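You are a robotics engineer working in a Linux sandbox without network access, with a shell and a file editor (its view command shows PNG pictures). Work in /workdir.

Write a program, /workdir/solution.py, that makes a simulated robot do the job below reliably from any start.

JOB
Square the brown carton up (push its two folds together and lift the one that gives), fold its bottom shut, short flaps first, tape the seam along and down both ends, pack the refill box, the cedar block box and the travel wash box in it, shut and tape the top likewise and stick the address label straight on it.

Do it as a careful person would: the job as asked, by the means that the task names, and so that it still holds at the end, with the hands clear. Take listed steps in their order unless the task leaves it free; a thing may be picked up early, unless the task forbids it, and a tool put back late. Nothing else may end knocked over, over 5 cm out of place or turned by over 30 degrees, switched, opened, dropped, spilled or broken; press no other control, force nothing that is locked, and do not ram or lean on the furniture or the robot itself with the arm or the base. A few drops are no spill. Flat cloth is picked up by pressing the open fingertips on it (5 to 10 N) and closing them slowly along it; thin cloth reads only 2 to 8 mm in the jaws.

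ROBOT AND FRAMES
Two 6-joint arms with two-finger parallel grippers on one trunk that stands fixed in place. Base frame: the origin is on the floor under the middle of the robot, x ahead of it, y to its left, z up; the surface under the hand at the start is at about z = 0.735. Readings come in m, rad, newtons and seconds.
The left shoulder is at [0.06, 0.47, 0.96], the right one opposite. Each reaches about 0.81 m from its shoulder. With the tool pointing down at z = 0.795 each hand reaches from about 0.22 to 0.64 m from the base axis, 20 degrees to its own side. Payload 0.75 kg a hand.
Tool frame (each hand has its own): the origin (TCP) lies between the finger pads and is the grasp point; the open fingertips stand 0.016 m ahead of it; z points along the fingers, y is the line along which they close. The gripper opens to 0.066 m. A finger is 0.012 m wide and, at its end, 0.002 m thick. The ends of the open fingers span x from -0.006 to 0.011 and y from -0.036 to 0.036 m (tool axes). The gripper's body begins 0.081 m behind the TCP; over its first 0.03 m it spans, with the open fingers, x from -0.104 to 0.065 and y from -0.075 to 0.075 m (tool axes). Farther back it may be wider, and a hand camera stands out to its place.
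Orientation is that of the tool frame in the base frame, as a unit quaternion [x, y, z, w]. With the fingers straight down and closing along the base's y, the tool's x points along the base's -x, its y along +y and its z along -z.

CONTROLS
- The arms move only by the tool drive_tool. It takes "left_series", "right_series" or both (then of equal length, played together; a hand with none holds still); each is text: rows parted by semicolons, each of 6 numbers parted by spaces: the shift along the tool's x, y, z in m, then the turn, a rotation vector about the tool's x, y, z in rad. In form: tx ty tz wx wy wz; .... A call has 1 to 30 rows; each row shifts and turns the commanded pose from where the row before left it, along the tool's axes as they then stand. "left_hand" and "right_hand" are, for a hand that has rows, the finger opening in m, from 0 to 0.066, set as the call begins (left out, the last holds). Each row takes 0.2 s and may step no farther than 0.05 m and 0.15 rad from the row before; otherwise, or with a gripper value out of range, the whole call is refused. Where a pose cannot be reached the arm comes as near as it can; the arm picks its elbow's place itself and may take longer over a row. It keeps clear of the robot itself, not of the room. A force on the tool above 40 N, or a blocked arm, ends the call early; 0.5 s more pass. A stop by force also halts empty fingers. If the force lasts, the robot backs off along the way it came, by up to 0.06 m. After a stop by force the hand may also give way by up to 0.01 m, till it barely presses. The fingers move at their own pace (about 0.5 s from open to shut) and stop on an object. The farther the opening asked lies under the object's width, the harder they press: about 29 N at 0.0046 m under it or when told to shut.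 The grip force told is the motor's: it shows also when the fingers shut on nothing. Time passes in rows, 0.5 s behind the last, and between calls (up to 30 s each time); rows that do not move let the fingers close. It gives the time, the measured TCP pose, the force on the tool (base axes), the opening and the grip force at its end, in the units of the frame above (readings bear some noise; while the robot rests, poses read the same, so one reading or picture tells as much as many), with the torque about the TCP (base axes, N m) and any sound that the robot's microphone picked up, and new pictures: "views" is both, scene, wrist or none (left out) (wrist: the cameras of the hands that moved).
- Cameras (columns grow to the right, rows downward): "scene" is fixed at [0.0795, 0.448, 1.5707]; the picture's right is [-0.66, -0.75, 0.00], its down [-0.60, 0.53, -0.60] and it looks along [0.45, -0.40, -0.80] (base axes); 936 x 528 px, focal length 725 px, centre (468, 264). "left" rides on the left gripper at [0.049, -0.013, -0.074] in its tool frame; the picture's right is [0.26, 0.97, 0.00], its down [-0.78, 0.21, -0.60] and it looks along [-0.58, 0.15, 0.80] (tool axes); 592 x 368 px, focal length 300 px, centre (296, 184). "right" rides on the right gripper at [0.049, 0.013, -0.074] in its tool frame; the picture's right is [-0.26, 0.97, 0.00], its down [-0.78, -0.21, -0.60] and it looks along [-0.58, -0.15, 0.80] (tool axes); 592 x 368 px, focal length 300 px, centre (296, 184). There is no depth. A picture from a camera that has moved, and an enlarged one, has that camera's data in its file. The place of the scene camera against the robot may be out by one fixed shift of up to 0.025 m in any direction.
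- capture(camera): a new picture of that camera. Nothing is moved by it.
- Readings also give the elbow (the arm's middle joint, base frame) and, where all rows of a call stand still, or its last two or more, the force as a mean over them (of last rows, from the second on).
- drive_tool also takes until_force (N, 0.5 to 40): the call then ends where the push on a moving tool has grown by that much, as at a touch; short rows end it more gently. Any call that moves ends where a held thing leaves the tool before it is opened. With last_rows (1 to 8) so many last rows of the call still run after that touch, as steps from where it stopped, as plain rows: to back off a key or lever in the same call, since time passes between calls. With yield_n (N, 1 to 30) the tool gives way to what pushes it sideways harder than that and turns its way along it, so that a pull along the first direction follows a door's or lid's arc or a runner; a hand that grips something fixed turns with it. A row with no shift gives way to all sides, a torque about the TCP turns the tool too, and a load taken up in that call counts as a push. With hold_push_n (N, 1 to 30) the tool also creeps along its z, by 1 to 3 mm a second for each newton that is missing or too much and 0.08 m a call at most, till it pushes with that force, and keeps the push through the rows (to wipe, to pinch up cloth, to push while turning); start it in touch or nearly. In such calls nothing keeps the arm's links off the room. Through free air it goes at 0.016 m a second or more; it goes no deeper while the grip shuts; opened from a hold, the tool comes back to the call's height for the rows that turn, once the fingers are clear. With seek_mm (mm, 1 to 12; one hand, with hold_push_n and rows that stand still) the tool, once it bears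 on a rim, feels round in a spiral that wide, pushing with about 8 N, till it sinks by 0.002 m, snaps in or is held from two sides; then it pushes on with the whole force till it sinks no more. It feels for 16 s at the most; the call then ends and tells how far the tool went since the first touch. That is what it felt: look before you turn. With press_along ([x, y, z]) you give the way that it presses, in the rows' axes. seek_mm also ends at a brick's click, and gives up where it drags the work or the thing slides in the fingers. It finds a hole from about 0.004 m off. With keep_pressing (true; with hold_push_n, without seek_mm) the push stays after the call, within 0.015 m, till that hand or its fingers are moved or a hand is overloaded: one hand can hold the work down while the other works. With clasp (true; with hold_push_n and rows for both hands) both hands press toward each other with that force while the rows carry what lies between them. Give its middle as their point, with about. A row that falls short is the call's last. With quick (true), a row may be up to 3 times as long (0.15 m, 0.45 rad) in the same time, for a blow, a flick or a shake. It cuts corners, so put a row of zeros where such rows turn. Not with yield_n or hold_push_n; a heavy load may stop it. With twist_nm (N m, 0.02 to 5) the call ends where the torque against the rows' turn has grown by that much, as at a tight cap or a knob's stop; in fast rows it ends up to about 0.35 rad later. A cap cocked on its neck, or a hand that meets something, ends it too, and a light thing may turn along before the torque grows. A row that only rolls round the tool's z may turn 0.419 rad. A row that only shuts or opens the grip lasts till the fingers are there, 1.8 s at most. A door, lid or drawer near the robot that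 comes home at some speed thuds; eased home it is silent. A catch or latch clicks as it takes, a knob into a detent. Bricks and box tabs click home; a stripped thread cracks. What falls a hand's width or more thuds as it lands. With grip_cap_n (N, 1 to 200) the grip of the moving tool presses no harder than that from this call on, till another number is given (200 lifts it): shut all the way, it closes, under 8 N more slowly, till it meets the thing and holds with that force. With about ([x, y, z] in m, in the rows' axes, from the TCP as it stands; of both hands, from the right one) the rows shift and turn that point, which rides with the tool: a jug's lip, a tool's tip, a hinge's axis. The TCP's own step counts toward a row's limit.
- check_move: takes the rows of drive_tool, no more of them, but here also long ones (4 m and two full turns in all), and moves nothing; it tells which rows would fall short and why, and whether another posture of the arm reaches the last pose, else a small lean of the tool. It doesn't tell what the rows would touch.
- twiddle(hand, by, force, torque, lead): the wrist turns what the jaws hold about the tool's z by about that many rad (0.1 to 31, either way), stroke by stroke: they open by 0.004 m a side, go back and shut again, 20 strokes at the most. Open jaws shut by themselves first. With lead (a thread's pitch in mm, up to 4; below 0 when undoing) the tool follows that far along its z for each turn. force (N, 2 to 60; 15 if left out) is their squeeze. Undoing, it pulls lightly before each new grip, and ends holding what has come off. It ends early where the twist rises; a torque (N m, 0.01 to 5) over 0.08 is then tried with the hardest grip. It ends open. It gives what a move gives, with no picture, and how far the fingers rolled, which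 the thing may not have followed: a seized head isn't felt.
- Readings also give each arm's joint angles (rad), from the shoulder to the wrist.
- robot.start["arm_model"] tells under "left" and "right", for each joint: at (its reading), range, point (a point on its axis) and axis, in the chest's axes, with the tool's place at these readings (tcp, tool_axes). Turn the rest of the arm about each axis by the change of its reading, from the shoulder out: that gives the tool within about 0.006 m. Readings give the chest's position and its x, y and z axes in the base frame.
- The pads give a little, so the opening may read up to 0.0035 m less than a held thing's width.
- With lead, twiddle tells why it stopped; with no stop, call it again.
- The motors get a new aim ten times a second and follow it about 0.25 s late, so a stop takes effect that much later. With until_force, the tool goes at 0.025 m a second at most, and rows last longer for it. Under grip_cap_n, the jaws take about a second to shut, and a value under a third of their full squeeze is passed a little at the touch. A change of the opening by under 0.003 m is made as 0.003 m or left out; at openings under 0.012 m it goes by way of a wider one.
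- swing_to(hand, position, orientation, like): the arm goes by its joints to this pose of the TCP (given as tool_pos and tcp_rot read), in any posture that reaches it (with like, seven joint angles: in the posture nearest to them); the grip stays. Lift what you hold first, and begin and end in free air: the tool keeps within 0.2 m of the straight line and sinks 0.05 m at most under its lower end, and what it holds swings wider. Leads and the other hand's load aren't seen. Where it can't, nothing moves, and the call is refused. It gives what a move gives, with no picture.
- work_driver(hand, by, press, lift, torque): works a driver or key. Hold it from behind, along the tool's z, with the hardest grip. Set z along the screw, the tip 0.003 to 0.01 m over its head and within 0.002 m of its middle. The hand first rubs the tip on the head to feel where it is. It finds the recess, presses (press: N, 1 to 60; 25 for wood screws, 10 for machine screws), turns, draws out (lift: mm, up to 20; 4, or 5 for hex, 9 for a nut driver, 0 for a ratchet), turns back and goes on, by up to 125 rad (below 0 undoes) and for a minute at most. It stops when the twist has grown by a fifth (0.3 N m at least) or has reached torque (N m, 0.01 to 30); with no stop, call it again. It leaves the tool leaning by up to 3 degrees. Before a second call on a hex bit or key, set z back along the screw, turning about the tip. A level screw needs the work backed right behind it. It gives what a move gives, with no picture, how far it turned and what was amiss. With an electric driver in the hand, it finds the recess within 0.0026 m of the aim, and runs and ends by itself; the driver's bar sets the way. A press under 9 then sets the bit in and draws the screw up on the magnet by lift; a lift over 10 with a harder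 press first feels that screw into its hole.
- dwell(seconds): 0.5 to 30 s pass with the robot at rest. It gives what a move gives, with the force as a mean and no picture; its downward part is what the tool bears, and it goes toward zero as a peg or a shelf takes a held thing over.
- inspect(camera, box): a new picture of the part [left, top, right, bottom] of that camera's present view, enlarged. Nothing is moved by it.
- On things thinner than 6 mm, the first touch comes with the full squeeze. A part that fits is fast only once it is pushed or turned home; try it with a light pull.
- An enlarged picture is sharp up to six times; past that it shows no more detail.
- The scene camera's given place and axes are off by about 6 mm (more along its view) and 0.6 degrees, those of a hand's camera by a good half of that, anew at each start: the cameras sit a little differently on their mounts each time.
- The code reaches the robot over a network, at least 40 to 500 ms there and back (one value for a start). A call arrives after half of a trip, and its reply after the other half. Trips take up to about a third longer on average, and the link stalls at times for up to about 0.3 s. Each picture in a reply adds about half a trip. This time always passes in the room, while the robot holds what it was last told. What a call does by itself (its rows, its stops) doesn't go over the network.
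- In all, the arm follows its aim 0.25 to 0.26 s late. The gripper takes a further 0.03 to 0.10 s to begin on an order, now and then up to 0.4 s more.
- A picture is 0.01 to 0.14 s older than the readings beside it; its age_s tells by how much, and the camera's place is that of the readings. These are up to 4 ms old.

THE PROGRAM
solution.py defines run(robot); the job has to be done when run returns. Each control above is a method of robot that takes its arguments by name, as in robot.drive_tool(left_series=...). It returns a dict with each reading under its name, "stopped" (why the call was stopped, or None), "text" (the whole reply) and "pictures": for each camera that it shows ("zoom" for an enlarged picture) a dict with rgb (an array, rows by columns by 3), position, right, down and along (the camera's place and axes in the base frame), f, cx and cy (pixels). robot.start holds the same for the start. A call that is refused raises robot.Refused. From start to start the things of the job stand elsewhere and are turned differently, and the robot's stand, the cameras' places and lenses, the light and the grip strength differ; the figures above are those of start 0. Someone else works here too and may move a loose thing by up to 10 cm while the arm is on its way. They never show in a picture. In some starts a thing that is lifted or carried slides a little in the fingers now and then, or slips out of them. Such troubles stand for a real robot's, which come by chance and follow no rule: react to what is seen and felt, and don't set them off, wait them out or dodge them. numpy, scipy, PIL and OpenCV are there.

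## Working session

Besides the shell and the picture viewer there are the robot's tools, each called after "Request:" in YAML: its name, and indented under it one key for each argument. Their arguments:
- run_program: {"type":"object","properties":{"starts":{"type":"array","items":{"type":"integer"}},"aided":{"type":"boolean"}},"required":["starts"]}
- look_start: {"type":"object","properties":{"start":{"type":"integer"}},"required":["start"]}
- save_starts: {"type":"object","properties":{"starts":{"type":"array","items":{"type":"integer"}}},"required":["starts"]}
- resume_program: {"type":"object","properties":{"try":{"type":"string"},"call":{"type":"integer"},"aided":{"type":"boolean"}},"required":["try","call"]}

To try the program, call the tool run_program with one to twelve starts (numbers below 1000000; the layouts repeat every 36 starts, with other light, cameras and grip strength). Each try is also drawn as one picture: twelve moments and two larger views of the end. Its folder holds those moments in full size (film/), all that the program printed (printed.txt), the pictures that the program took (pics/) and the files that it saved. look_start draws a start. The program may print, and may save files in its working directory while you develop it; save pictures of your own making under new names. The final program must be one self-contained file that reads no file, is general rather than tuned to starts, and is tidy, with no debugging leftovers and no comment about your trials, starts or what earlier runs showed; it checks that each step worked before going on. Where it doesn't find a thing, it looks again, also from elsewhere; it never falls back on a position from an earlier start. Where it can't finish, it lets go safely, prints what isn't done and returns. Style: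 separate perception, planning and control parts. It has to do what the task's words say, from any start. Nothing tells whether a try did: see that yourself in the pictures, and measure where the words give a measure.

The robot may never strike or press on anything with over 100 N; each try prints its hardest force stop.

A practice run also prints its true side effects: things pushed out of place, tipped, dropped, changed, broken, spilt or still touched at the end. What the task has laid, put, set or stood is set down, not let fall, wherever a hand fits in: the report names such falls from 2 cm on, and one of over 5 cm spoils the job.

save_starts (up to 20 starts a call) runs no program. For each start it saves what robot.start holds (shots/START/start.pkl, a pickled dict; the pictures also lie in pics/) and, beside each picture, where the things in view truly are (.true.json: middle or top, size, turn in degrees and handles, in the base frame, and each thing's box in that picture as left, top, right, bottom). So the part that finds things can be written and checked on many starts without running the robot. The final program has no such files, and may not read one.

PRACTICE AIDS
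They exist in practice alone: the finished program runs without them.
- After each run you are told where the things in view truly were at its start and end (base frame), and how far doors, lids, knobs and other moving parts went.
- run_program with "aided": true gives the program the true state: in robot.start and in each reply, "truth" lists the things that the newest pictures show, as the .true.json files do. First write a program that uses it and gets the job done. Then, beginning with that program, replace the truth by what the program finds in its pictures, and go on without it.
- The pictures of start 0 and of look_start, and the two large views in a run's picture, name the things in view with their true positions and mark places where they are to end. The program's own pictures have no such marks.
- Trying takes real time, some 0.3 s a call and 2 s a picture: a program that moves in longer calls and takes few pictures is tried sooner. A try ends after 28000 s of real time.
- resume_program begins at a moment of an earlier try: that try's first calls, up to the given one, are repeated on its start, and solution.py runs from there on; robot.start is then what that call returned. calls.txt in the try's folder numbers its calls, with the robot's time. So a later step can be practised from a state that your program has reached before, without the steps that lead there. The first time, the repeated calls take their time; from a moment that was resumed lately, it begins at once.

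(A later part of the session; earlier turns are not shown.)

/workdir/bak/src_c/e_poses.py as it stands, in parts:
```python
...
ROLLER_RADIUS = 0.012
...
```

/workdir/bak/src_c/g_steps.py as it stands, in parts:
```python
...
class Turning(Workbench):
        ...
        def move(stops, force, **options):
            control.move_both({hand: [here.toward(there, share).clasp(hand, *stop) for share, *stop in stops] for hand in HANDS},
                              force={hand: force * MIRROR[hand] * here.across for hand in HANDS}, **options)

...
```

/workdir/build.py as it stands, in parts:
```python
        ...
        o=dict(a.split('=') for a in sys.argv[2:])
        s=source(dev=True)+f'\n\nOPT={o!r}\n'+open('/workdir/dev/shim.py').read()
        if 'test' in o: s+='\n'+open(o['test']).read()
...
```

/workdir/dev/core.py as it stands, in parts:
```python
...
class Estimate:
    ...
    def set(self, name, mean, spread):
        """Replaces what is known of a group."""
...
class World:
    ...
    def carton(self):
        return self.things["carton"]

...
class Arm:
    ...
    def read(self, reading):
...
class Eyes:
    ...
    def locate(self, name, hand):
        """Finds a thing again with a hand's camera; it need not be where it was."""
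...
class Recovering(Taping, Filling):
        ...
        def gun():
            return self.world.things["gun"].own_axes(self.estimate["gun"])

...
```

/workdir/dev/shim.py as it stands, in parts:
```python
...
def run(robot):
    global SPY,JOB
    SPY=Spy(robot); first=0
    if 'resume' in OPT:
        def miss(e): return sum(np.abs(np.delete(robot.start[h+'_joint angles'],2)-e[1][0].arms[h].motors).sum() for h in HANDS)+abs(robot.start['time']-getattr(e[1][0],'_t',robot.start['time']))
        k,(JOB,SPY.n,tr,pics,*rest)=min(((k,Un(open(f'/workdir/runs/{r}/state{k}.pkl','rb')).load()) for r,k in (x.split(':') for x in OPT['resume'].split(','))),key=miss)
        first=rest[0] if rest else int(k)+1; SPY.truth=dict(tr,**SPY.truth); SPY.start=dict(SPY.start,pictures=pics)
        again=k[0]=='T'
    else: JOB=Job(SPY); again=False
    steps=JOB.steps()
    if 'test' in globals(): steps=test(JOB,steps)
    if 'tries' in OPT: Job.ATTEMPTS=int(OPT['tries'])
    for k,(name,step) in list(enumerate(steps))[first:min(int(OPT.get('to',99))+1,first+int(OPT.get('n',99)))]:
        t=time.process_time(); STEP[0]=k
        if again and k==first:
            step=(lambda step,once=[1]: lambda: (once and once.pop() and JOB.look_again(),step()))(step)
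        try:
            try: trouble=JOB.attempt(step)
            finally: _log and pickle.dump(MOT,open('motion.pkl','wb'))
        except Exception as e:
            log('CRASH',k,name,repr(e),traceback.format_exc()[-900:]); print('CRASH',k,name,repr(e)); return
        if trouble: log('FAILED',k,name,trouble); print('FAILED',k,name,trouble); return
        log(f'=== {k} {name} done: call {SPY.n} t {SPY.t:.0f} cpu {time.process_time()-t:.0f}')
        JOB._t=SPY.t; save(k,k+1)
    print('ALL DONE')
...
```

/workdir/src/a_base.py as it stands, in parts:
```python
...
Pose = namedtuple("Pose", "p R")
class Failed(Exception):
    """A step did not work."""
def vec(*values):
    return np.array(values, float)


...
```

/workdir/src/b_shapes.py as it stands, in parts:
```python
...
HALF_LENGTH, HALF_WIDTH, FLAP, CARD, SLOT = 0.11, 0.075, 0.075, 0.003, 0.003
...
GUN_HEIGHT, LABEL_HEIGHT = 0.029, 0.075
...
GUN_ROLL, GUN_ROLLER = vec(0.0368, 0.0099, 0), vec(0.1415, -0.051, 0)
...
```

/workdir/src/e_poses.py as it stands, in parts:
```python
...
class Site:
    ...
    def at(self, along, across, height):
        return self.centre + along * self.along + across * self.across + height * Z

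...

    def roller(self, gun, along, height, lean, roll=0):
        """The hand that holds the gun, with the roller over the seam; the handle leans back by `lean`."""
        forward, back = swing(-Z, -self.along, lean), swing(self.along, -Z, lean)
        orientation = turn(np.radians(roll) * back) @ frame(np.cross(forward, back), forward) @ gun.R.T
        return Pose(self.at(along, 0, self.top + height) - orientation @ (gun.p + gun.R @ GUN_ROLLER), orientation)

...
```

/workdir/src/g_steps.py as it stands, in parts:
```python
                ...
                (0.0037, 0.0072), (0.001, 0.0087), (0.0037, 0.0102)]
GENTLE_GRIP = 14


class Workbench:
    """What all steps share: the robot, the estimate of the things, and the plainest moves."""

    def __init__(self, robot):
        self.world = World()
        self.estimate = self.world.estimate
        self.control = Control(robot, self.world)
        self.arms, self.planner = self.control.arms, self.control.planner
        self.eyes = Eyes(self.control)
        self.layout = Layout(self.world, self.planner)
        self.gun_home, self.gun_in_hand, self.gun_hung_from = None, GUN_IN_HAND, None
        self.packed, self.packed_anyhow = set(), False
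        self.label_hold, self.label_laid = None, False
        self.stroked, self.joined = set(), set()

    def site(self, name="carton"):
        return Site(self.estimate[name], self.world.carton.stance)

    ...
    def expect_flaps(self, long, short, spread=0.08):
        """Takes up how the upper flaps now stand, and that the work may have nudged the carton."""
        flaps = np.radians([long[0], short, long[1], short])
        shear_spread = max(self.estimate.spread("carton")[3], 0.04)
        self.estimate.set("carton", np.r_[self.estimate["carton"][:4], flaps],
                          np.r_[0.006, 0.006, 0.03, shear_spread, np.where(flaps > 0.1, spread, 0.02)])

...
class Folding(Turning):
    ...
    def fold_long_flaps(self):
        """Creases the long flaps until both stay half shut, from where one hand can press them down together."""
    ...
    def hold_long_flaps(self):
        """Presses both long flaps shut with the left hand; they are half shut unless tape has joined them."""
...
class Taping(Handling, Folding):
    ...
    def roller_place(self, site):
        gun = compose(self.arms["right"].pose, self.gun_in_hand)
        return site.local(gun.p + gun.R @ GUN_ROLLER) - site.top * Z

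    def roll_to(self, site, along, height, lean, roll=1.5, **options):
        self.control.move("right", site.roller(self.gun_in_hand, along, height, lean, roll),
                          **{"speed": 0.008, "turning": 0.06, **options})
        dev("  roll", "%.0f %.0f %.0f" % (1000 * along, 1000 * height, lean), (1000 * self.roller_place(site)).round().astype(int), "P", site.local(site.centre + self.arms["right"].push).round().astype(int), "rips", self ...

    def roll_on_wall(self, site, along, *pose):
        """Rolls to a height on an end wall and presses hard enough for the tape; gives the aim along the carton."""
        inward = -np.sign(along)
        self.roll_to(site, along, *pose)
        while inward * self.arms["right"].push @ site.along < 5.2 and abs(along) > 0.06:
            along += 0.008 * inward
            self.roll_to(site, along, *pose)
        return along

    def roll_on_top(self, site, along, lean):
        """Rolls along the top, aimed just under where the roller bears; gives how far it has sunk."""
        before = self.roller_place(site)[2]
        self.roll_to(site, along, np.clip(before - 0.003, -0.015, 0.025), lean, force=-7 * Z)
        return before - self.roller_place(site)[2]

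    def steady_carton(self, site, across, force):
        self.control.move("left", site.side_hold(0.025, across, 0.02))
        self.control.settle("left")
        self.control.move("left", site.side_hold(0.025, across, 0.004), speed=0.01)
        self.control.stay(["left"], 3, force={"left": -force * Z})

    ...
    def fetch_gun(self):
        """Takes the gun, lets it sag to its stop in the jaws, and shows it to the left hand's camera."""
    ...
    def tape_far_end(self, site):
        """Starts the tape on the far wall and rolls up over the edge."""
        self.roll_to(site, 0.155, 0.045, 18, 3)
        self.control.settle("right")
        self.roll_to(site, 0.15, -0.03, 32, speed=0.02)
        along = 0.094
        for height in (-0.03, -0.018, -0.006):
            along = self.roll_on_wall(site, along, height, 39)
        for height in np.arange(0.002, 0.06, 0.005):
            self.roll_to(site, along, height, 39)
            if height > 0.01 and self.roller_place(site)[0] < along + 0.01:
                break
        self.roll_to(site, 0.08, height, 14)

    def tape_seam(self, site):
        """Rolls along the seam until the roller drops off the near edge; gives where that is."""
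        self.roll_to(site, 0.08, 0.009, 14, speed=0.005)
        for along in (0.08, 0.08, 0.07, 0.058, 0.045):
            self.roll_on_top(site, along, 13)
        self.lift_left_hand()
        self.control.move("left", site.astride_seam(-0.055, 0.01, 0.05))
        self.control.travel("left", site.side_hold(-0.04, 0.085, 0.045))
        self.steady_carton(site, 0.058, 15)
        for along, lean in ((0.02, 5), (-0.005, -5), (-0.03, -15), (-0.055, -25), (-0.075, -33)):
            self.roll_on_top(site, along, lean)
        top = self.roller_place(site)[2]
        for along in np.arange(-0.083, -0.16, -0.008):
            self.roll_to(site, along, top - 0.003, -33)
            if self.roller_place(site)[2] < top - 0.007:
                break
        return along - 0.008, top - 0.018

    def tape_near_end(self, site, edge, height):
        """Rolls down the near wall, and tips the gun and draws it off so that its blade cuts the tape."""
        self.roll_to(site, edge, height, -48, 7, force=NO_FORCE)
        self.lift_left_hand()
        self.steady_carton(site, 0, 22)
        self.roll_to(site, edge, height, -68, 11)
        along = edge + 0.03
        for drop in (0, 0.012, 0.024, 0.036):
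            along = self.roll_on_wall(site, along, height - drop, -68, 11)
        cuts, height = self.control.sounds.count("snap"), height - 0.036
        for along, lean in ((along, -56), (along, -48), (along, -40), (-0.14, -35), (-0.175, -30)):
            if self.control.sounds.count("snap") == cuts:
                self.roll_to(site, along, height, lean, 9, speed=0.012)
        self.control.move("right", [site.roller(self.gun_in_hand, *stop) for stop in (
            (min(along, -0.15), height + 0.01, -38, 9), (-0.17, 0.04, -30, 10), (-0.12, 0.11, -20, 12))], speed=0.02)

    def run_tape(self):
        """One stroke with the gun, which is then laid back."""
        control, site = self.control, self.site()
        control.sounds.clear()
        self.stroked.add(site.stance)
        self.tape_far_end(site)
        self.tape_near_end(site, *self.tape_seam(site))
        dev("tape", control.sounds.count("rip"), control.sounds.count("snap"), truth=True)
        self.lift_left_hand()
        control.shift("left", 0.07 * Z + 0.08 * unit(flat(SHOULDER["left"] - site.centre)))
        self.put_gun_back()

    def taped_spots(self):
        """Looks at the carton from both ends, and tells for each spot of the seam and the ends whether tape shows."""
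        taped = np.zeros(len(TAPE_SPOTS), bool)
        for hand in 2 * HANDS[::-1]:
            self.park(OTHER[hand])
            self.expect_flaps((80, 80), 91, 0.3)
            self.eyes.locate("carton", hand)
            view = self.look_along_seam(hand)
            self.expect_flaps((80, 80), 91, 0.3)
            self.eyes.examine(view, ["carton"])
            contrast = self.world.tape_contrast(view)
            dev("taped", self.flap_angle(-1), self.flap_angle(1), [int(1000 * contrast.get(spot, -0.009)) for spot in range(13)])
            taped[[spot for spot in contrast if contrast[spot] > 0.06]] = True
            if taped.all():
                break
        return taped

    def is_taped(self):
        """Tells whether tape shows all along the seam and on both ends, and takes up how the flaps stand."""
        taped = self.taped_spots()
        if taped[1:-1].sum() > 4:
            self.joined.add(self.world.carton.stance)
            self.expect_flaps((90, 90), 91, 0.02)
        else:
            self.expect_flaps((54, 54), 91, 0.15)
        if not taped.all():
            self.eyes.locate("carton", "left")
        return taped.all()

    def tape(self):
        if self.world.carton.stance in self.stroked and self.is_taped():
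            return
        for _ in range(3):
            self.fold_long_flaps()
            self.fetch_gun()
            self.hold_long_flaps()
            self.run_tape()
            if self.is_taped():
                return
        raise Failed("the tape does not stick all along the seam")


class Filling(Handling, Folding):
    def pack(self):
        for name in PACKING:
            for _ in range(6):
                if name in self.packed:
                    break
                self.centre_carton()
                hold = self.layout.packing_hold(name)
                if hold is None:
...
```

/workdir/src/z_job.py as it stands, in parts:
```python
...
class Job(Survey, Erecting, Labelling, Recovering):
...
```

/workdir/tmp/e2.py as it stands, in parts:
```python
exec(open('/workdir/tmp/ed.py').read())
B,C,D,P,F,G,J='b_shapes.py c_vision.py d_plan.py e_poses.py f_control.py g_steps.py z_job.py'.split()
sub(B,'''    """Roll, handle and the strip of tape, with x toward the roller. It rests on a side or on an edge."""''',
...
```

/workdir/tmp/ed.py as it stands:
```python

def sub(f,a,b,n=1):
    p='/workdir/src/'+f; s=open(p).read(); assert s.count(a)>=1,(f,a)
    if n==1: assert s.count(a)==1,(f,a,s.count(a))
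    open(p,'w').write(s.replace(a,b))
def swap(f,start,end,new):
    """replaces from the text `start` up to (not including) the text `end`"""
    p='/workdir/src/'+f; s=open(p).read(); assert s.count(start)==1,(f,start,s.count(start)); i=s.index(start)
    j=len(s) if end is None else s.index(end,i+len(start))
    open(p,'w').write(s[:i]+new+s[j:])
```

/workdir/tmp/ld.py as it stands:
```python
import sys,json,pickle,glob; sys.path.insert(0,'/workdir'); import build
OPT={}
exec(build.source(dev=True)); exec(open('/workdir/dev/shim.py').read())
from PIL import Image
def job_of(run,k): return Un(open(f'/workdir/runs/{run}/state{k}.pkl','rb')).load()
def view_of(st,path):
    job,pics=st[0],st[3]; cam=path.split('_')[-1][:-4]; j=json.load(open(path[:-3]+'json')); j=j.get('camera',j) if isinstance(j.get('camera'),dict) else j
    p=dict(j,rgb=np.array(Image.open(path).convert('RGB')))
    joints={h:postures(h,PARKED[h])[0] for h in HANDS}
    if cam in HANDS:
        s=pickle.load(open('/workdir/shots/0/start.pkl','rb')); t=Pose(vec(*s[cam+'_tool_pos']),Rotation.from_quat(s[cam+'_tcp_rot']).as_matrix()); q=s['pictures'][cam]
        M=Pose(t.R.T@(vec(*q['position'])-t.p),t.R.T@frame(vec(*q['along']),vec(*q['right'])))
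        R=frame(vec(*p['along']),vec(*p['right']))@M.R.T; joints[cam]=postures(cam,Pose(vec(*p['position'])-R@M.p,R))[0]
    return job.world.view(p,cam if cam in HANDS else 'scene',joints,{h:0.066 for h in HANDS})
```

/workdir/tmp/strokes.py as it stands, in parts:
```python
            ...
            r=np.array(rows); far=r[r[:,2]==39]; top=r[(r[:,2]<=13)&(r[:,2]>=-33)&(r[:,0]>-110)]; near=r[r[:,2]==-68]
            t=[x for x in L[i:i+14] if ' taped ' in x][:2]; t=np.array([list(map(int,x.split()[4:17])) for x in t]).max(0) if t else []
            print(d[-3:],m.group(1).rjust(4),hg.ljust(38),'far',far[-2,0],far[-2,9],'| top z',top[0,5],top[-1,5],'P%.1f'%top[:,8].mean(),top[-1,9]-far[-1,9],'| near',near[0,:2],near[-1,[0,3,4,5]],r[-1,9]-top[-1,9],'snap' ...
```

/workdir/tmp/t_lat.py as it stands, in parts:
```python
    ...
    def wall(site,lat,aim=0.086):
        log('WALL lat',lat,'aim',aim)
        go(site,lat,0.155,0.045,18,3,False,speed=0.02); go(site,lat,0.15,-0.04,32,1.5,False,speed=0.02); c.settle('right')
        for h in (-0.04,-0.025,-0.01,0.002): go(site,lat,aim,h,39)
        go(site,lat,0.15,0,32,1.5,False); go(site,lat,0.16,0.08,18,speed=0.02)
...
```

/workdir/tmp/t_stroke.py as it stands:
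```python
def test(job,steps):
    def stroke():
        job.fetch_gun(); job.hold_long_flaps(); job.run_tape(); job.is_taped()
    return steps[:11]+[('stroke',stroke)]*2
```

```bash
cd /workdir && grep -A40 "WALL lat 0 aim" runs/094_start221/log.txt | head -22 | cut -c1-150; ls runs | tail -8; grep -n "roll" runs/093*222/log.txt | head -48 | cut -c1-170
```

```text
WALL lat 0 aim 0.112
1017   112 -40 39 [126   1 -44] P [-2.  -1.2  2. ] w21.9 | gam 36 roll -0 tilt 90 roller (128 -4 -49) c(1 3 -0)  
1019   112 -25 39 [125  -1 -34] P [-2.2 -1.1  1.9] w21.9 | gam 36 roll -0 tilt 90 roller (128 -5 -39) c(1 3 -0)  RIP
1021   112 -10 39 [124  -2 -19] P [-2.1 -0.9  1.8] w21.9 | gam 36 roll -0 tilt 90 roller (128 -5 -24) c(1 3 -0)  
1023   112 2 39 [124  -2  -6] P [-2.   0.2  0.8] w21.9 | gam 37 roll -1 tilt 90 roller (127 -6 -11) c(1 3 -0)  
   !! 1026 heard: snap
1026   160 80 18 [158   0  77] P [ 0.2 -1.7  1.7] w21.7 | gam 16 roll -0 tilt 90 roller (163 -2 75) c(1 3 -0)  SNAP
WALL lat 0 aim 0.102
1030   102 -40 39 [123  -1 -48] P [-3.5 -0.8  1.5] w22.0 | gam 34 roll 1 tilt 90 roller (129 -4 -56) c(1 3 -0)  RIP
1032   102 -25 39 [120  -1 -34] P [-3.5 -1.1  0.9] w22.2 | gam 34 roll 1 tilt 90 roller (127 -3 -44) c(1 3 -0)  
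1034   102 -10 39 [120  -2 -19] P [-3.3 -0.1  0.5] w22.2 | gam 34 roll 0 tilt 90 roller (128 -6 -28) c(1 3 -0)  RIP
1036   102 2 39 [120  -2  -7] P [-3.5 -1.7  1.5] w22.2 | gam 34 roll 0 tilt 90 roller (128 -6 -18) c(1 3 -0)  RIP
   !! 1039 heard: snap
1039   160 80 18 [159   0  72] P [-0.6 -5.5  3.9] w21.9 | gam 17 roll 1 tilt 91 roller (162 4 71) c(1 3 -0)  SNAP
WALL lat 0 aim 0.086
1043   86 -40 39 [113  -1 -47] P [-5.   0.4 -0.4] w23.2 | gam 31 roll 3 tilt 92 roller (128 2 -66) c(1 3 -0)  RIP
1045   86 -25 39 [113  -1 -35] P [-5.2 -2.5  1.3] w23.4 | gam 31 roll 3 tilt 92 roller (127 2 -54) c(1 3 -0)  
1047   86 -10 39 [113  -1 -20] P [-5.1 -2.6  1.6] w23.4 | gam 30 roll 3 tilt 92 roller (128 -1 -39) c(1 3 -0)  RIP
1049   86 2 39 [113  -1  -8] P [-5.1 -3.3  1.9] w23.4 | gam 30 roll 3 tilt 92 roller (128 -1 -27) c(1 3 -0)  
   !! 1052 heard: snap
1052   160 80 18 [158   0  82] P [ 0.3  0.8 -1.2] w21.7 | gam 17 roll 2 tilt 92 roller (160 4 77) c(1 3 -0)  SNAP
WALL lat -0.008 aim 0.086
092_start230
092_start231
092_start232
092_start233
092_start236
092_start238
093_start222
094_start221
13:663   roll 155 45 18 [159 1 39] P [0 2 1] rips 0 w 21.8 23 | gam 18 roll 3 tilt 93 roller (162 -5 38) c(-3 0 -1)  
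14:667   roll 150 -30 32 [152 0 -27] P [0 -1 1] rips 0 w 21.8 23 | gam 32 roll 2 tilt 92 roller (152 -5 -27) c(-3 0 -1)  
15:669   roll 94 -30 39 [112 1 -34] P [-3 -3 2] rips 1 w 22.7 23 | gam 33 roll 2 tilt 92 roller (124 -6 -45) c(-3 0 -1)  
16:671   roll 86 -30 39 [104 0 -33] P [-4 -3 1] rips 1 w 23.3 23 | gam 31 roll 2 tilt 93 roller (122 -8 -51) c(-3 0 -1)  
17:673   roll 78 -30 39 [103 0 -33] P [-5 -2 0] rips 1 w 23.5 23 | gam 30 roll 3 tilt 93 roller (123 -8 -52) c(-3 0 -1)  
18:675   roll 70 -30 39 [101 -1 -34] P [-6 -3 1] rips 1 w 23.7 23 | gam 29 roll 3 tilt 94 roller (123 -10 -55) c(-3 0 -1)  
19:677   roll 70 -18 39 [99 -1 -23] P [-6 -4 1] rips 1 w 23.9 23 | gam 28 roll 3 tilt 94 roller (124 -9 -45) c(-3 0 -1)  
20:679   roll 70 -6 39 [99 -1 -11] P [-6 -3 1] rips 1 w 23.9 23 | gam 28 roll 3 tilt 94 roller (124 -9 -35) c(-3 0 -1)  
21:681   roll 70 2 39 [99 -1 -4] P [-6 -4 2] rips 1 w 23.9 24 | gam 29 roll 3 tilt 94 roller (122 -10 -25) c(-3 0 -1)  
22:683   roll 70 7 39 [99 -1 1] P [-6 -2 1] rips 1 w 23.9 23 | gam 29 roll 2 tilt 94 roller (123 -11 -20) c(-3 0 -1)  
23:685   roll 70 12 39 [99 -1 6] P [-6 -3 1] rips 1 w 23.9 23 | gam 28 roll 2 tilt 94 roller (123 -11 -17) c(-3 0 -1)  
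24:687   roll 70 17 39 [99 -1 11] P [-5 -1 1] rips 1 w 23.9 23 | gam 28 roll 2 tilt 94 roller (123 -11 -12) c(-3 0 -1)  
25:689   roll 70 22 39 [98 -1 18] P [-5 -1 0] rips 1 w 24.1 23 | gam 29 roll 2 tilt 94 roller (122 -10 -2) c(-3 0 -1)  
26:691   roll 70 27 39 [78 0 31] P [-2 -1 -1] rips 1 w 23.5 23 | gam 33 roll 2 tilt 94 roller (83 -3 14) c(-3 0 -1)  
27:693   roll 80 27 14 [78 -1 28] P [0 2 -2] rips 1 w 22.3 23 | gam 13 roll 1 tilt 91 roller (87 -6 23) c(-3 0 -1)  
29:695   roll 80 9 14 [78 2 11] P [0 -3 0] rips 2 w 21.8 23 | gam 14 roll -0 tilt 90 roller (81 -11 9) c(-3 0 -1)  
30:697   roll 80 8 13 [80 -1 10] P [0 -3 -4] rips 2 w 21.8 23 | gam 14 roll -1 tilt 90 roller (79 -15 9) c(-3 0 -1)  
31:699   roll 80 7 13 [80 -1 9] P [0 -3 -4] rips 2 w 21.8 23 | gam 14 roll -0 tilt 90 roller (79 -13 9) c(-3 0 -1)  
32:701   roll 70 6 13 [73 -1 9] P [-1 -3 -4] rips 2 w 21.8 22 | gam 13 roll -1 tilt 90 roller (72 -15 8) c(-3 0 -1)  
33:703   roll 58 6 13 [59 -1 9] P [0 -4 -2] rips 2 w 21.8 22 | gam 14 roll -1 tilt 90 roller (57 -16 9) c(-3 0 -1)  
34:705   roll 45 6 13 [47 -1 8] P [0 -5 -2] rips 2 w 21.8 23 | gam 14 roll -0 tilt 90 roller (43 -13 10) c(-3 0 -1)  
35:717   roll 20 5 5 [21 -2 8] P [0 -4 -2] rips 2 w 21.8 23 | gam 7 roll -2 tilt 89 roller (16 -18 9) c(-3 0 -1) btf=89 
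36:719   roll -5 5 -5 [-5 -3 9] P [0 -5 0] rips 2 w 21.8 23 | gam -3 roll -1 tilt 88 roller (-10 -16 9) c(-3 0 -1) btf=89 
38:721   roll -30 6 -15 [-28 -3 9] P [0 1 -6] rips 2 w 21.6 22 | gam -14 roll -1 tilt 88 roller (-29 -16 9) c(-3 0 -1) btf=89 
39:723   roll -55 6 -25 [-53 -4 8] P [-1 0 -4] rips 2 w 21.6 22 | gam -26 roll -2 tilt 88 roller (-48 -18 9) c(-3 0 -1) btf=89 
40:725   roll -75 5 -33 [-72 -4 6] P [-1 0 -5] rips 2 w 21.8 23 | gam -34 roll -2 tilt 88 roller (-65 -18 10) c(-3 0 -1) btf=89 
41:727   roll -83 3 -33 [-78 -3 4] P [-1 1 -6] rips 2 w 22.1 23 | gam -36 roll -2 tilt 88 roller (-68 -16 10) c(-3 0 -1) btf=89 
42:729   roll -91 3 -33 [-88 -3 5] P [-1 1 -6] rips 2 w 21.8 23 | gam -36 roll -2 tilt 88 roller (-78 -15 9) c(-3 0 -1) btf=89 
43:731   roll -99 3 -33 [-95 -3 4] P [-1 1 -6] rips 2 w 21.8 23 | gam -35 roll -3 tilt 88 roller (-86 -17 9) c(-3 0 -1) btf=89 
44:733   roll -107 3 -33 [-103 -2 4] P [-1 0 -6] rips 2 w 22.1 23 | gam -36 roll -2 tilt 87 roller (-93 -16 10) c(-3 0 -1) btf=89 
45:735   roll -115 3 -33 [-111 -2 4] P [-1 0 -6] rips 2 w 22.1 23 | gam -36 roll -2 tilt 87 roller (-100 -15 10) c(-3 0 -1) btf=89 
46:737   roll -123 3 -33 [-126 -4 0] P [0 0 -4] rips 2 w 22.1 23 | gam -31 roll -3 tilt 86 roller (-132 -22 -6) c(-3 0 0) ftf=60 
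47:739   roll -131 3 -33 [-136 -11 -11] P [0 1 1] rips 2 w 21.6 22 | gam -32 roll -4 tilt 86 roller (-136 -26 -10) c(-3 0 0) ftf=53 
48:741   roll -139 -12 -48 [-141 -6 -17] P [0 1 3] rips 2 w 21.6 22 | gam -47 roll 2 tilt 90 roller (-140 -20 -16) c(-3 0 0) ftf=53 
49:750   roll -139 -12 -68 [-140 -3 -14] P [0 1 2] rips 2 w 21.6 23 | gam -67 roll 7 tilt 91 roller (-138 -18 -13) c(-5 -28 0) ftf=53 
50:752   roll -109 -12 -68 [-118 -3 -20] P [2 0 2] rips 3 w 23.3 23 | gam -59 roll 3 tilt 94 roller (-130 -32 -41) c(-4 -28 0) ftf=53 
51:754   roll -101 -12 -68 [-117 -3 -18] P [3 1 2] rips 3 w 23.3 23 | gam -59 roll 3 tilt 94 roller (-129 -34 -41) c(-4 -28 0) ftf=53 
52:756   roll -93 -12 -68 [-116 -4 -19] P [5 1 2] rips 4 w 23.7 23 | gam -57 roll 4 tilt 95 roller (-130 -36 -44) c(-4 -28 0) ftf=53 
53:758   roll -85 -12 -68 [-112 -5 -19] P [6 1 2] rips 4 w 24.4 23 | gam -56 roll 3 tilt 96 roller (-130 -40 -48) c(-4 -28 0) ftf=53 
54:760   roll -85 -24 -68 [-110 -5 -28] P [5 2 1] rips 4 w 24.8 22 | gam -56 roll 2 tilt 97 roller (-129 -44 -58) c(-4 -28 0) ftf=53 
55:762   roll -77 -24 -68 [-107 -6 -35] P [6 4 1] rips 4 w 25.4 23 | gam -53 roll 1 tilt 98 roller (-131 -48 -70) c(-4 -28 0) ftf=53 
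57:764   roll -77 -36 -68 [-106 -5 -42] P [6 2 2] rips 5 w 25.4 23 | gam -53 roll 1 tilt 98 roller (-130 -48 -77) c(-4 -28 0) ftf=53 
58:766   roll -77 -48 -68 [-106 -5 -53] P [6 2 2] rips 5 w 25.6 23 | gam -53 roll 1 tilt 98 roller (-131 -49 -88) c(-4 -28 0) ftf=53 
59:768   roll -77 -48 -56 [-104 -3 -53] P [6 1 -1] rips 5 w 26.0 23 | gam -41 roll -3 tilt 96 roller (-139 -53 -84) c(-4 -28 0) ftf=51 
60:770   roll -77 -48 -48 [-118 -5 -52] P [8 4 -4] rips 5 w 26.0 23 | gam -32 roll -2 tilt 94 roller (-157 -52 -77) c(-4 -28 0) ftf=50 
61:772   roll -77 -48 -40 [-121 -7 -54] P [9 5 -6] rips 5 w 26.0 23 | gam -25 roll -2 tilt 93 roller (-161 -52 -73) c(5 -25 3) ftf=53 
62:774   roll -140 -48 -35 [-140 -6 -49] P [0 2 3] rips 5 w 22.9 23 | gam -28 roll 0 tilt 94 roller (-159 -35 -61) c(5 -25 3) ftf=50 
63:776   roll -175 -48 -30 [-169 -3 -48] P [-1 0 2] rips 5 w 22.3 23 | gam -25 roll 6 tilt 97 roller (-182 -12 -57) c(5 -25 3) ftf=50 
```

```bash
cd /workdir && sed -n 395,445p src/c_vision.py; grep -n "TAPE_SPOTS" -B1 -A3 src/a_base.py src/b_shapes.py | head -20; sed -n 533,541p src/g_steps.py; grep -n "class HeldGun" -A28 src/b_shapes.py
```

```text
        pixels, depth = view.project(pose, np.vstack(self.parts("carton")[4:8]))
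        like = colour_map(view.colours, BOX_COLOURS[name]) > 0.5
        patch = paint(np.zeros(view.size, np.uint8), [pixels]) & like
        return patch.sum() * ((depth.max() + 0.1) / view.focal) ** 2 / BOX_SIZES[name][:2].prod()

    def patch(self, view, centre, normal, size):
        """Colours on a patch of the carton that is given from the middle of its top; none if it does not show."""
        camera, (origin, rotation) = self.camera_pose(view), self.place("carton")
        grid = np.mgrid[-0.5:0.5:15j, -0.5:0.5:15j].reshape(2, -1).T * size
        local = centre + grid @ np.array([np.cross(Y, normal), Y])
        points = origin + (carton_middle(self.carton.stance) + LONG_HINGE + CARD) * Z + local @ rotation.T
        pixels, depth = view.project(camera, points)
        shown = ((pixels > 2).all(1) & (pixels < vec(*view.size[::-1]) - 3).all(1) & (depth > View.NEAR)
                 & (sample(view.robot, pixels[None])[0] == 0))
        if shown.mean() < 0.6 or unit(camera.p - points.mean(0)) @ rotation @ normal < 0.25:
            return None
        return sample(view.colours, pixels[None, shown])[0]

    def seam_is_shut(self, view):
        """Whether the middle of the top shows as even card, with no more than a slit in it."""
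        colours = self.patch(view, 0.01 * X, Z, vec(0.04, 0.04))
        if colours is None:
            return False
        dev("  seam", np.percentile(colours[:, 2] - np.median(colours[:, 2]), [5, 10, 15, 25, 75, 90]), np.median(colours, 0))
        return bool((np.abs(colours[:, 2] - np.median(colours[:, 2])) < 0.35).mean() > 0.82
                    and colour_map(colours[None], "card").mean() > 0.7)

    def tape_contrast(self, view):
        """For each tape spot that shows: how much redder it is than the card beside it."""
        def redness(centre, normal):
            colours = self.patch(view, centre, normal, vec(0.01, 0.02))
            return None if colours is None else np.median(colours[:, 0] / 2 - colours[:, 1])

        found = {}
        for spot, (centre, normal) in enumerate(TAPE_SPOTS):
            middle, *sides = (redness(centre + across * Y, normal) for across in (0, -0.05, 0.05))
            sides = [side for side in sides if side is not None]
            if middle is not None and sides:
                found[spot] = middle - np.mean(sides)
        return found

    def shown(self, view, thing, estimate):
        """The share of a thing that should show; one that fills half of the picture counts as whole."""
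        pose = self.camera_pose(view, estimate)
        projected = [view.project(pose, part) for part in thing.parts(estimate[thing.name])]
        outlines = [pixels for pixels, depth in projected if depth.max() > View.NEAR]
        if not outlines:
            return 0
        whole, *areas = (cv2.contourArea(cv2.convexHull(pixels.astype(np.float32)))
                         for pixels in [np.vstack(outlines), *outlines])
        free = paint(np.zeros(view.size, np.uint8), outlines) & (view.robot == 0) & ~self.in_front(view, thing.name)
src/b_shapes.py-16-# Places that the tape has to cover, from the middle of the carton's top, each with the way it faces.
src/b_shapes.py:17:TAPE_SPOTS = ([(vec(-HALF_LENGTH - CARD, 0, -0.028), -X)]
src/b_shapes.py-18-              + [(along * X, Z) for along in np.linspace(-0.095, 0.095, 11)]
src/b_shapes.py-19-              + [(vec(HALF_LENGTH + CARD, 0, -0.028), X)])
src/b_shapes.py-20-
        return squeezed

    def look_along_seam(self, hand):
        """A picture of the carton's top and of the end wall on the hand's side, in which both long flaps stand out."""
        site, end = self.site(), MIRROR[hand]
        points = np.vstack([site.area((-0.03 * end, 0.113 * end), (-0.07, 0.07)) + site.top * Z,
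                            site.area((0.113 * end,), (-0.06, 0.06)) + (site.top - 0.06) * Z])
        return self.eyes.look(hand, points, distance=0.26, side=swing(end * site.along, Z, 45))

206:class HeldGun(Thing):
207-    """The gun in a hand that stands still. State: how it is shifted and turned in the jaws, in its own axes."""
208-
209-    SPREAD = vec(0.005, 0.002, 0.004, 0.025, 0.1, 0.035)
210-
211-    def __init__(self):
212-        super().__init__("held gun", "gun", tape_gun().body[0])
213-        self.hand = None
214-
215-    def in_hand(self, state):
216-        axes = GUN_IN_HAND.R
217-        return compose(Pose(axes @ state[:3], turn(axes @ state[3:])), GUN_IN_HAND)
218-
219-    def pose(self, state):
220-        return compose(self.hand, self.in_hand(state))
221-
222-
223-def leaflet():
224-    face = [[x, y, z] for x in (-0.211, 0.211) for y, z in ((-0.095, 0.001), (0.056, 0.262))]
225-    return Thing("leaflet", "white", [np.array(face)])
226-
227-
228-def label_on_feeder():
229-    """With x away from the label's free edge."""
230-    feeder = block(vec(0.125, 0.12, LABEL_HEIGHT), vec(0.026, 0, LABEL_HEIGHT / 2))
231-    return Thing("label", "white", [block(LABEL_SIZE, LABEL_HEIGHT * Z)], [feeder])
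232-
233-
234-def label_on_carton():
```

```bash
cd /workdir && time python3 tmp/t_ends.py 092 2>&1 | tail -26; grep -n "roll" runs/093*222/log.txt | sed -n 53,110p | cut -c1-150
```

```text
216 6 386 tape 17 1  r #####################....... | l #####################.......
216 11 841 tape 17 2  r ############################ | l #####################.....##
221 6 358 tape 17 1  r #####################....... | l #####################.......
221 11 738 tape 20 3  r ####################.....### | l #####################....###
222 6 351 tape 17 1  r #####################....... | l #####################.......
225 6 365 tape 17 1  r ################............ | l #####################.......
225 11 736 tape 20 3  r #####################....... | l #####################.....##
227 6 589 tape 16 1  r #####################....... | l #####################.......
227 11 960 tape 19 3  r ##############...........#.. | l #####################.....##
228 6 656 tape 16 1  r #####################....... | l #####################.......
228 11 1035 tape 18 1 r #####################.....## | l #####################.....##
230 6 386 tape 18 1  r ####################........ | l #####################.......
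230 11 932 tape 18 2  r ####################.....### | l #####################.....##
231 6 406 tape 18 1  r #####################....... | l #####################.......
231 11 826 tape 17 1  r #####################.....## | l #####################.....##
232 6 600 tape 17 1  r #####################....... | l ####################........
232 11 1543 tape 18 2 r ####################.....### | l #####################.....##
233 6 425 tape 17 1  r ####################........ | l #####################.......
233 11 826 tape 18 1  r ####################.....### | l #####################....###
236 6 323 tape 17 1  r ####################........ | l #####################.......
236 11 714 tape 16 1  r ####################.....### | l ###############...........##
238 6 349 tape 18 1  r ####################........ | l ####################........
238 11 759 tape 18 1  r #####################.....## | l #####################.....##
real	0m17.800s
user	0m17.421s
sys	0m0.434s
```

```bash
cd /workdir && grep -n "ROLLER\b\|ROLLER_R\|GUN_ROLLER =" src/*.py | head; cat > tmp/e3.py <<'EOF'
exec(open('/workdir/tmp/ed.py').read())
sub('e_poses.py','''    def roller(self, gun, along, height, lean, roll=0):
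        """The hand that holds the gun, with the roller over the seam; the handle leans back by `lean`."""''','''    def roller(self, gun, along, height, lean, roll=0, across=0.0):
        """The hand that holds the gun, with the roller over the seam; the handle leans back by `lean`."""''')
sub('e_poses.py','''        return Pose(self.at(along, 0, self.top + height) - orientation @ (gun.p + gun.R @ GUN_ROLLER), orientation)''','''        roller = self.at(along, across, self.top + height)
        return Pose(roller - orientation @ (gun.p + gun.R @ GUN_ROLLER), orientation)''')
sub('g_steps.py','''GENTLE_GRIP = 14
''','''GENTLE_GRIP = 14
# The pressed gun gives toward the front of the carton, so each stroke is aimed this far behind the seam.
STROKE_OFFSETS = (0.009, 0.015, 0.004)
WALL_PUSH = 4.2
''')
sub('g_steps.py','''        self.stroked, self.joined = set(), set()
''','''        self.strokes, self.joined, self.stroke_offset = Counter(), set(), 0.0
''')
sub('g_steps.py','''        self.control.move("right", site.roller(self.gun_in_hand, along, height, lean, roll),
''','''        self.control.move("right", site.roller(self.gun_in_hand, along, height, lean, roll, self.stroke_offset),
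''')
swap('g_steps.py','    def roll_on_wall','    def roll_on_top','''    def roll_on_wall(self, site, along, height, *pose):
        """Rolls to a height on an end wall and presses hard enough for the tape; gives the aim along the carton."""
        inward = -np.sign(along)
        while True:
            self.roll_to(site, along, height + self.gun_give(site), *pose)
            if inward * self.arms["right"].push @ site.along > WALL_PUSH or abs(along) < 0.075:
                return along
            along += 0.007 * inward

    def gun_give(self, site):
        """Against a wall the gun turns in the jaws: its roller sinks about as far as it seems to be in the wall."""
        return np.clip(HALF_LENGTH + CARD + ROLLER_RADIUS - abs(self.roller_place(site)[0]), 0, 0.025)

''')
sub('g_steps.py','''        self.roll_to(site, 0.15, -0.03, 32, speed=0.02)
        along = 0.094
        for height in (-0.03, -0.018, -0.006):
''','''        self.roll_to(site, 0.15, -0.036, 32, speed=0.02)
        along = 0.101
        for height in (-0.04, -0.03, -0.018):
''')
sub('g_steps.py','''        self.steady_carton(site, 0.058, 15)''','''        self.steady_carton(site, 0.06, 15)''')
sub('g_steps.py','''        cuts, height = self.control.sounds.count("snap"), height - 0.036
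''','''        cuts, height = self.control.sounds.count("snap"), height - 0.036 + self.gun_give(site)
''')
sub('g_steps.py','''        self.stroked.add(site.stance)
''','''        self.stroke_offset = STROKE_OFFSETS[self.strokes[site.stance] % len(STROKE_OFFSETS)]
        self.strokes[site.stance] += 1
''')
sub('g_steps.py','''if self.world.carton.stance in self.stroked and self.is_taped():''','''if self.strokes[self.world.carton.stance] and self.is_taped():''')
EOF
python3 tmp/e3.py; grep -n "stroked" src/*.py; sed -n 1,30p src/a_base.py; sed -n 1,22p src/b_shapes.py; grep -n "0.012" src/b_shapes.py
```

```text
src/b_shapes.py:13:GUN_ROLL, GUN_ROLLER = vec(0.0368, 0.0099, 0), vec(0.1415, -0.051, 0)
src/b_shapes.py:201:    bulk = [block(vec(0.024, 0.024, 0.058), GUN_ROLLER), block(vec(0.13, 0.05, 0.058), vec(0.06, -0.02, 0))]
src/e_poses.py:9:ROLLER_IN_HAND = GUN_IN_HAND.p + GUN_IN_HAND.R @ GUN_ROLLER
src/e_poses.py:160:        return Pose(self.at(along, 0, self.top + height) - orientation @ (gun.p + gun.R @ GUN_ROLLER), orientation)
src/g_steps.py:625:        return site.local(gun.p + gun.R @ GUN_ROLLER) - site.top * Z
"""Erects, tapes, packs, shuts and labels a carton with a two-armed robot.

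Parts: geometry and kinematics, perception, planning, control, and the job's steps.
Lengths are in m and forces in N. Angles are in rad in the kinematics and the
estimator, and in degrees where a hand pose is described.
"""
import contextlib
import copy
import itertools
import re
from collections import namedtuple

import cv2
import numpy as np
from scipy.spatial.transform import Rotation

# ----------------------------------------------------------------------------
# Geometry and kinematics
# ----------------------------------------------------------------------------
X, Y, Z = np.eye(3)
ZERO = NO_FORCE = np.zeros(3)
TABLE, TABLE_NEAR_EDGE, TABLE_LEFT_EDGE = 0.735, 0.25, 0.6
HANDS = ("left", "right")
OTHER = {"left": "right", "right": "left"}
MIRROR = {"left": -1, "right": 1}
SHOULDER = {"left": np.array([0.06, 0.47, 0.96]), "right": np.array([0.06, -0.47, 0.96])}
UPPER_ARM, UPPER_ARM_BEND, FOREARM, HAND_LENGTH = 0.3059, 0.1958, 0.3, 0.1997
JOINT_LOW = np.array([-3.054, -1.815, 0.035, -3.054, -1.8326, -3.054])
JOINT_HIGH = np.array([3.054, 1.2217, 3.1067, 3.054, 2.199, 3.054])
FINGERTIP = 0.016
# ----------------------------------------------------------------------------
# Perception: the shapes of the robot and of the things
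# ----------------------------------------------------------------------------
CUBE = np.array([[i, j, k] for i in (0, 1) for j in (0, 1) for k in (0, 1)], float)
HALF_LENGTH, HALF_WIDTH, FLAP, CARD, SLOT = 0.11, 0.075, 0.075, 0.003, 0.003
LONG_HINGE, SHORT_HINGE = 0.0655, 0.0615
BOX_SIZES = {"refill box": vec(0.105, 0.046, 0.040),
             "travel wash box": vec(0.090, 0.044, 0.035),
             "cedar block box": vec(0.080, 0.050, 0.030)}
BOX_COLOURS = {"refill box": "green", "travel wash box": "blue", "cedar block box": "red"}
GUN_HEIGHT, LABEL_HEIGHT = 0.029, 0.075
LABEL_SIZE = vec(0.1146, 0.0772, 0)
GUN_ROLL, GUN_ROLLER = vec(0.0368, 0.0099, 0), vec(0.1415, -0.051, 0)
# The gun in the tool frame, once it has sagged to its stop in the jaws.
GUN_IN_HAND = Pose(vec(0.045, -0.017, 0.036), frame(swing(-Z, X, 49.5), swing(X, Z, 49.5)))
# Places that the tape has to cover, from the middle of the carton's top, each with the way it faces.
TAPE_SPOTS = ([(vec(-HALF_LENGTH - CARD, 0, -0.028), -X)]
              + [(along * X, Z) for along in np.linspace(-0.095, 0.095, 11)]
              + [(vec(HALF_LENGTH + CARD, 0, -0.028), X)])

# Balls (x, y, z, radius) in the tool frame that cover the gripper's body and its cameras.
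HAND_BALLS = np.array([[0, 0, -0.19, 0.045], [0, 0, -0.14, 0.045], [0, 0, -0.1, 0.03],
27:FINGER_BALLS = np.array([[0.002, 0.002, 0.008, 0.009], [0.002, 0.005, -0.012, 0.014],
126:        return [(Tumbled(self, rest), vec(0, 0, yaw, 0, 0, 0), vec(0, 0, 0.5, 0.2, 0.2, 0.012))
```

```bash
cd /workdir && cat > tmp/e4.py <<'EOF'
exec(open('/workdir/tmp/ed.py').read())
sub('a_base.py','from collections import namedtuple','from collections import Counter, namedtuple')
swap('b_shapes.py','# Places that the tape has','\n# Balls (x','''# Places that the tape should cover, from the middle of the carton's top, each with the way it faces: the seam, and
# the end walls from the top down.
SEAM_SPOTS = 11
TAPE_SPOTS = ([(along * X, Z) for along in np.linspace(-0.095, 0.095, SEAM_SPOTS)]
              + [(vec(end * (HALF_LENGTH + CARD), 0, height), end * X)
                 for height in (-0.013, -0.031, -0.05) for end in (-1, 1)])
''')
sub('b_shapes.py','''GUN_HEIGHT, LABEL_HEIGHT = 0.029, 0.075''','''GUN_HEIGHT, ROLLER_RADIUS, LABEL_HEIGHT = 0.029, 0.012, 0.075''')
sub('g_steps.py','for spot in range(13)]','for spot in range(17)]')
swap('g_steps.py','    def is_taped','class Filling','''    def check_tape(self):
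        """Tells for each spot whether tape shows on it, and takes up how the flaps stand."""
        taped = self.taped_spots()
        if taped[:SEAM_SPOTS].sum() > 4:
            self.joined.add(self.world.carton.stance)
            self.expect_flaps((90, 90), 91, 0.02)
        else:
            self.expect_flaps((54, 54), 91, 0.15)
        if not taped.all():
            self.eyes.locate("carton", "left")
        return taped

    def tape(self):
        """Tapes until the strip is whole. After three strokes, one that ends a little high on a wall will do."""
        stance = self.world.carton.stance
        for count in itertools.count():
            if self.strokes[stance]:
                taped = self.check_tape()
                if taped.all() or (self.strokes[stance] > 2 and taped[:-2].all()):
                    return
            if count == 3:
                raise Failed("the tape does not stick all along the seam")
            self.fold_long_flaps()
            self.fetch_gun()
            self.hold_long_flaps()
            self.run_tape()


''')
EOF
python3 tmp/e4.py; grep -n "is_taped" -r src dev/*.py tmp/t_*.py; sed -i 's/job.is_taped()/job.check_tape()/' tmp/t_stroke.py
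python3 - <<'EOF'
p='/workdir/dev/shim.py'; s=open(p).read()
s=s.replace("        again=k[0]=='T'\n","        again=k[0]=='T'\n        for a,v in vars(Job(SPY)).items(): JOB.__dict__.setdefault(a,v)\n"); open(p,'w').write(s)
p='/workdir/tmp/strokes.py'; s=open(p).read()
s=s.replace("x.split()[4:17]","x.split()[4:21]"); open(p,'w').write(s)
EOF
sed -n 123,171p src/z_job.py; python3 build.py dev resume=092_start222:10,092_start232:10 gun=1 n=1 test=tmp/t_stroke.py; grep -n "is_taped\|check_tape" dev/fake.py
```

```text
dev/core.py:2566:    def is_taped(self):
dev/core.py:2579:        if self.world.carton.stance in self.stroked and self.is_taped():
dev/core.py:2586:            if self.is_taped():
tmp/t_stroke.py:3:        job.fetch_gun(); job.hold_long_flaps(); job.run_tape(); job.is_taped()
class Job(Survey, Erecting, Labelling, Recovering):
    ATTEMPTS = 5

    def steps(self):
        return [("find the things", self.survey),
                ("make room for the carton", self.make_room),
                ("square the carton up", self.square_up),
                ("stand the carton bottom up", self.stand_up),
                ("fold the bottom's short flaps", self.fold_short_flaps),
                ("fold the bottom's long flaps", self.fold_long_flaps),
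                ("tape the bottom", self.tape),
                ("turn the carton upright", self.turn_over),
                ("pack the three boxes", self.pack),
                ("fold the top's short flaps", self.fold_short_flaps),
                ("fold the top's long flaps", self.fold_long_flaps),
                ("tape the top", self.tape),
                ("stick the label on", self.stick_label),
                ("take the hands clear", self.clear_hands)]

    def clear_hands(self):
        for hand in HANDS:
            self.park(hand)

    def attempt(self, step):
        """Does a step, anew after each trouble; gives the last trouble if it never worked."""
        trouble = None
        for _ in range(self.ATTEMPTS):
            try:
                if trouble:
                    self.look_again()
                step()
                return None
            except Failed as error:
                trouble = str(error)
                dev_trouble(trouble)
                self.withdraw()
                dev_save()
        return trouble


def run(robot):
    job = Job(robot)
    steps = job.steps()
    for done, (_, step) in enumerate(steps):
        trouble = job.attempt(step)
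        if trouble:
            print(f"Stopped because {trouble}. Not done: " + "; ".join(name for name, _ in steps[done:]) + ".")
            return
    print("The carton is packed, taped and labelled.")
resume 092_start222 call 630
resume 092_start232 call 914
built 3120 lines
```

Request:
resume_program:
  try: "092_start222"
  call: 630
  aided: true

```text
start 222: the program ran to its end; ended at 1159 s after 186 calls; force stops 0; side effects: none; picture: runs/095_start222/film.png
truly, at the start (base frame, m): brown carton middle [0.354, 0.109, 0.737], turned -103.0 degrees; refill box middle [0.293, 0.401, 0.755], turned -87.0 degrees; brown carton inside top [0.296, 0.123, 0.813], turned -103.0 degrees; cedar block box middle [0.543, 0.263, 0.75], turned 95.0 degrees; travel wash box middle [0.43, 0.377, 0.752], turned 159.0 degrees; address label middle [0.509, -0.293, 0.81], turned -91.0 degrees; brown carton back wall middle [0.319, -0.037, 0.746], turned to 178.0 degrees (shut 90.0, open 0.0); brown carton back bottom flap middle [0.218, -0.013, 0.746], turned to 0.0 degrees (shut 90.0, open 0.0); brown carton front bottom flap middle [0.252, 0.133, 0.737], turned to 0.0 degrees (shut 90.0, open 0.0); brown carton left wall middle [0.362, 0.144, 0.743], turned to 2.0 degrees (shut 90.0, open 0.0); brown carton left bottom flap middle [0.264, 0.166, 0.743], turned to 0.0 degrees (shut 90.0, open 0.0); brown carton back top flap middle [0.42, -0.06, 0.746], turned to 0.0 degrees (shut 90.0, open 0.0); brown carton front top flap middle [0.455, 0.086, 0.737], turned to 0.0 degrees (shut 90.0, open 0.0); brown carton left top flap middle [0.459, 0.121, 0.743], turned to 0.0 degrees (shut 90.0, open 0.0)
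truly, at the end (base frame, m): brown carton middle [0.312, -0.075, 0.802], turned 147.0 degrees; address label middle [0.509, -0.293, 0.81], turned -91.0 degrees; brown carton right top flap middle [0.29, 0.032, 0.863], turned to 92.0 degrees (shut 90.0, open 0.0); brown carton right wall middle [0.257, 0.052, 0.802], turned to 87.6 degrees (shut 90.0, open 0.0); brown carton back top flap middle [0.37, 0.025, 0.868], turned to 90.3 degrees (shut 90.0, open 0.0); brown carton front top flap middle [0.333, -0.043, 0.868], turned to 90.4 degrees (shut 90.0, open 0.0); brown carton back wall middle [0.39, 0.057, 0.802], turned to 92.4 degrees (shut 90.0, open 0.0); brown carton left top flap middle [0.412, -0.05, 0.863], turned to 91.6 degrees (shut 90.0, open 0.0); red tape gun middle [0.333, -0.404, 0.764], turned -87.0 degrees; brown carton left wall middle [0.445, -0.07, 0.802], turned to 87.6 degrees (shut 90.0, open 0.0)
truly, parts that move: brown carton back wall turns from 90 (shut) to 0 (open) degrees: 178 at the start, 92.4 to 178 on the way, 92.4 at the end; brown carton back bottom flap turns from 90 (shut) to 0 (open) degrees: 0 at the start, 0 to 90.1 on the way, 90.1 at the end; brown carton front bottom flap turns from 90 (shut) to 0 (open) degrees: 0 at the start, 0 to 90.1 on the way, 90.1 at the end; brown carton left wall turns from 90 (shut) to 0 (open) degrees: 2 at the start, 2 to 87.6 on the way, 87.6 at the end; brown carton left bottom flap turns from 90 (shut) to 0 (open) degrees: 0 at the start, 0 to 89.8 on the way, 89.8 at the end; brown carton back top flap turns from 90 (shut) to 0 (open) degrees: 0 at the start, 0 to 90.4 on the way, 90.3 at the end; brown carton front top flap turns from 90 (shut) to 0 (open) degrees: 0 at the start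, 0 to 90.4 on the way, 90.4 at the end; brown carton left top flap turns from 90 (shut) to 0 (open) degrees: 0 at the start, 0 to 91.7 on the way, 91.6 at the end
ALL DONE
```

Request:
resume_program:
  try: "092_start232"
  call: 914
  aided: true

```text
start 232: the program ran to its end; ended at 1669 s after 182 calls; force stops 0; side effects: none; picture: runs/096_start232/film.png
truly, at the start (base frame, m): brown carton middle [0.356, 0.062, 0.737], turned -78.0 degrees; refill box middle [0.479, 0.316, 0.755], turned -13.0 degrees; brown carton inside top [0.297, 0.049, 0.813], turned -78.0 degrees; cedar block box middle [0.311, 0.228, 0.75], turned 3.0 degrees; travel wash box middle [0.578, 0.048, 0.752], turned 112.0 degrees; address label middle [0.567, -0.355, 0.81], turned -53.0 degrees; brown carton back bottom flap middle [0.286, -0.106, 0.746], turned to 0.0 degrees (shut 90.0, open 0.0); brown carton back wall middle [0.387, -0.085, 0.746], turned to 178.0 degrees (shut 90.0, open 0.0); brown carton back top flap middle [0.489, -0.063, 0.746], turned to 0.0 degrees (shut 90.0, open 0.0); brown carton left wall middle [0.348, 0.096, 0.743], turned to 2.0 degrees (shut 90.0, open 0.0); brown carton left bottom flap middle [0.25, 0.075, 0.743], turned to 0.0 degrees (shut 90.0, open 0.0); brown carton front bottom flap middle [0.254, 0.04, 0.737], turned to 0.0 degrees (shut 90.0, open 0.0); brown carton left top flap middle [0.446, 0.117, 0.743], turned to 0.0 degrees (shut 90.0, open 0.0); brown carton front top flap middle [0.457, 0.084, 0.737], turned to 0.0 degrees (shut 90.0, open 0.0); red tape gun middle [0.397, -0.364, 0.764], turned -84.0 degrees; label feeder middle [0.587, -0.339, 0.772], turned -53.0 degrees
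truly, at the end (base frame, m): brown carton middle [0.3, -0.061, 0.802], turned 138.0 degrees; address label middle [0.567, -0.355, 0.81], turned -53.0 degrees; brown carton right top flap middle [0.294, 0.049, 0.863], turned to 91.2 degrees (shut 90.0, open 0.0); brown carton right wall middle [0.264, 0.073, 0.802], turned to 87.4 degrees (shut 90.0, open 0.0); brown carton back top flap middle [0.371, 0.03, 0.868], turned to 90.4 degrees (shut 90.0, open 0.0); brown carton front top flap middle [0.325, -0.032, 0.868], turned to 90.3 degrees (shut 90.0, open 0.0); brown carton back wall middle [0.397, 0.058, 0.802], turned to 92.6 degrees (shut 90.0, open 0.0); red tape gun middle [0.393, -0.367, 0.764], turned -84.0 degrees
truly, parts that move: brown carton back bottom flap turns from 90 (shut) to 0 (open) degrees: 0 at the start, -8.7 to 90.4 on the way, 90.1 at the end; brown carton back wall turns from 90 (shut) to 0 (open) degrees: 178 at the start, 45 to 178 on the way, 92.6 at the end; brown carton back top flap turns from 90 (shut) to 0 (open) degrees: 0 at the start, -1.5 to 90.4 on the way, 90.4 at the end; brown carton left wall turns from 90 (shut) to 0 (open) degrees: 2 at the start, 2 to 135 on the way, 87.4 at the end; brown carton left bottom flap turns from 90 (shut) to 0 (open) degrees: 0 at the start, 0 to 159.7 on the way, 89.8 at the end; brown carton front bottom flap turns from 90 (shut) to 0 (open) degrees: 0 at the start, -2.4 to 90.4 on the way, 90.1 at the end; brown carton left top flap turns from 90 (shut) to 0 (open) degrees: 0 at the start, 0 to 159.9 on the way, 91.4 at the end; brown carton front top flap turns from 90 (shut) to 0 (open) degrees: 0 at the start, -4.7 to 90.4 on the way, 90.3 at the end
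ALL DONE
```

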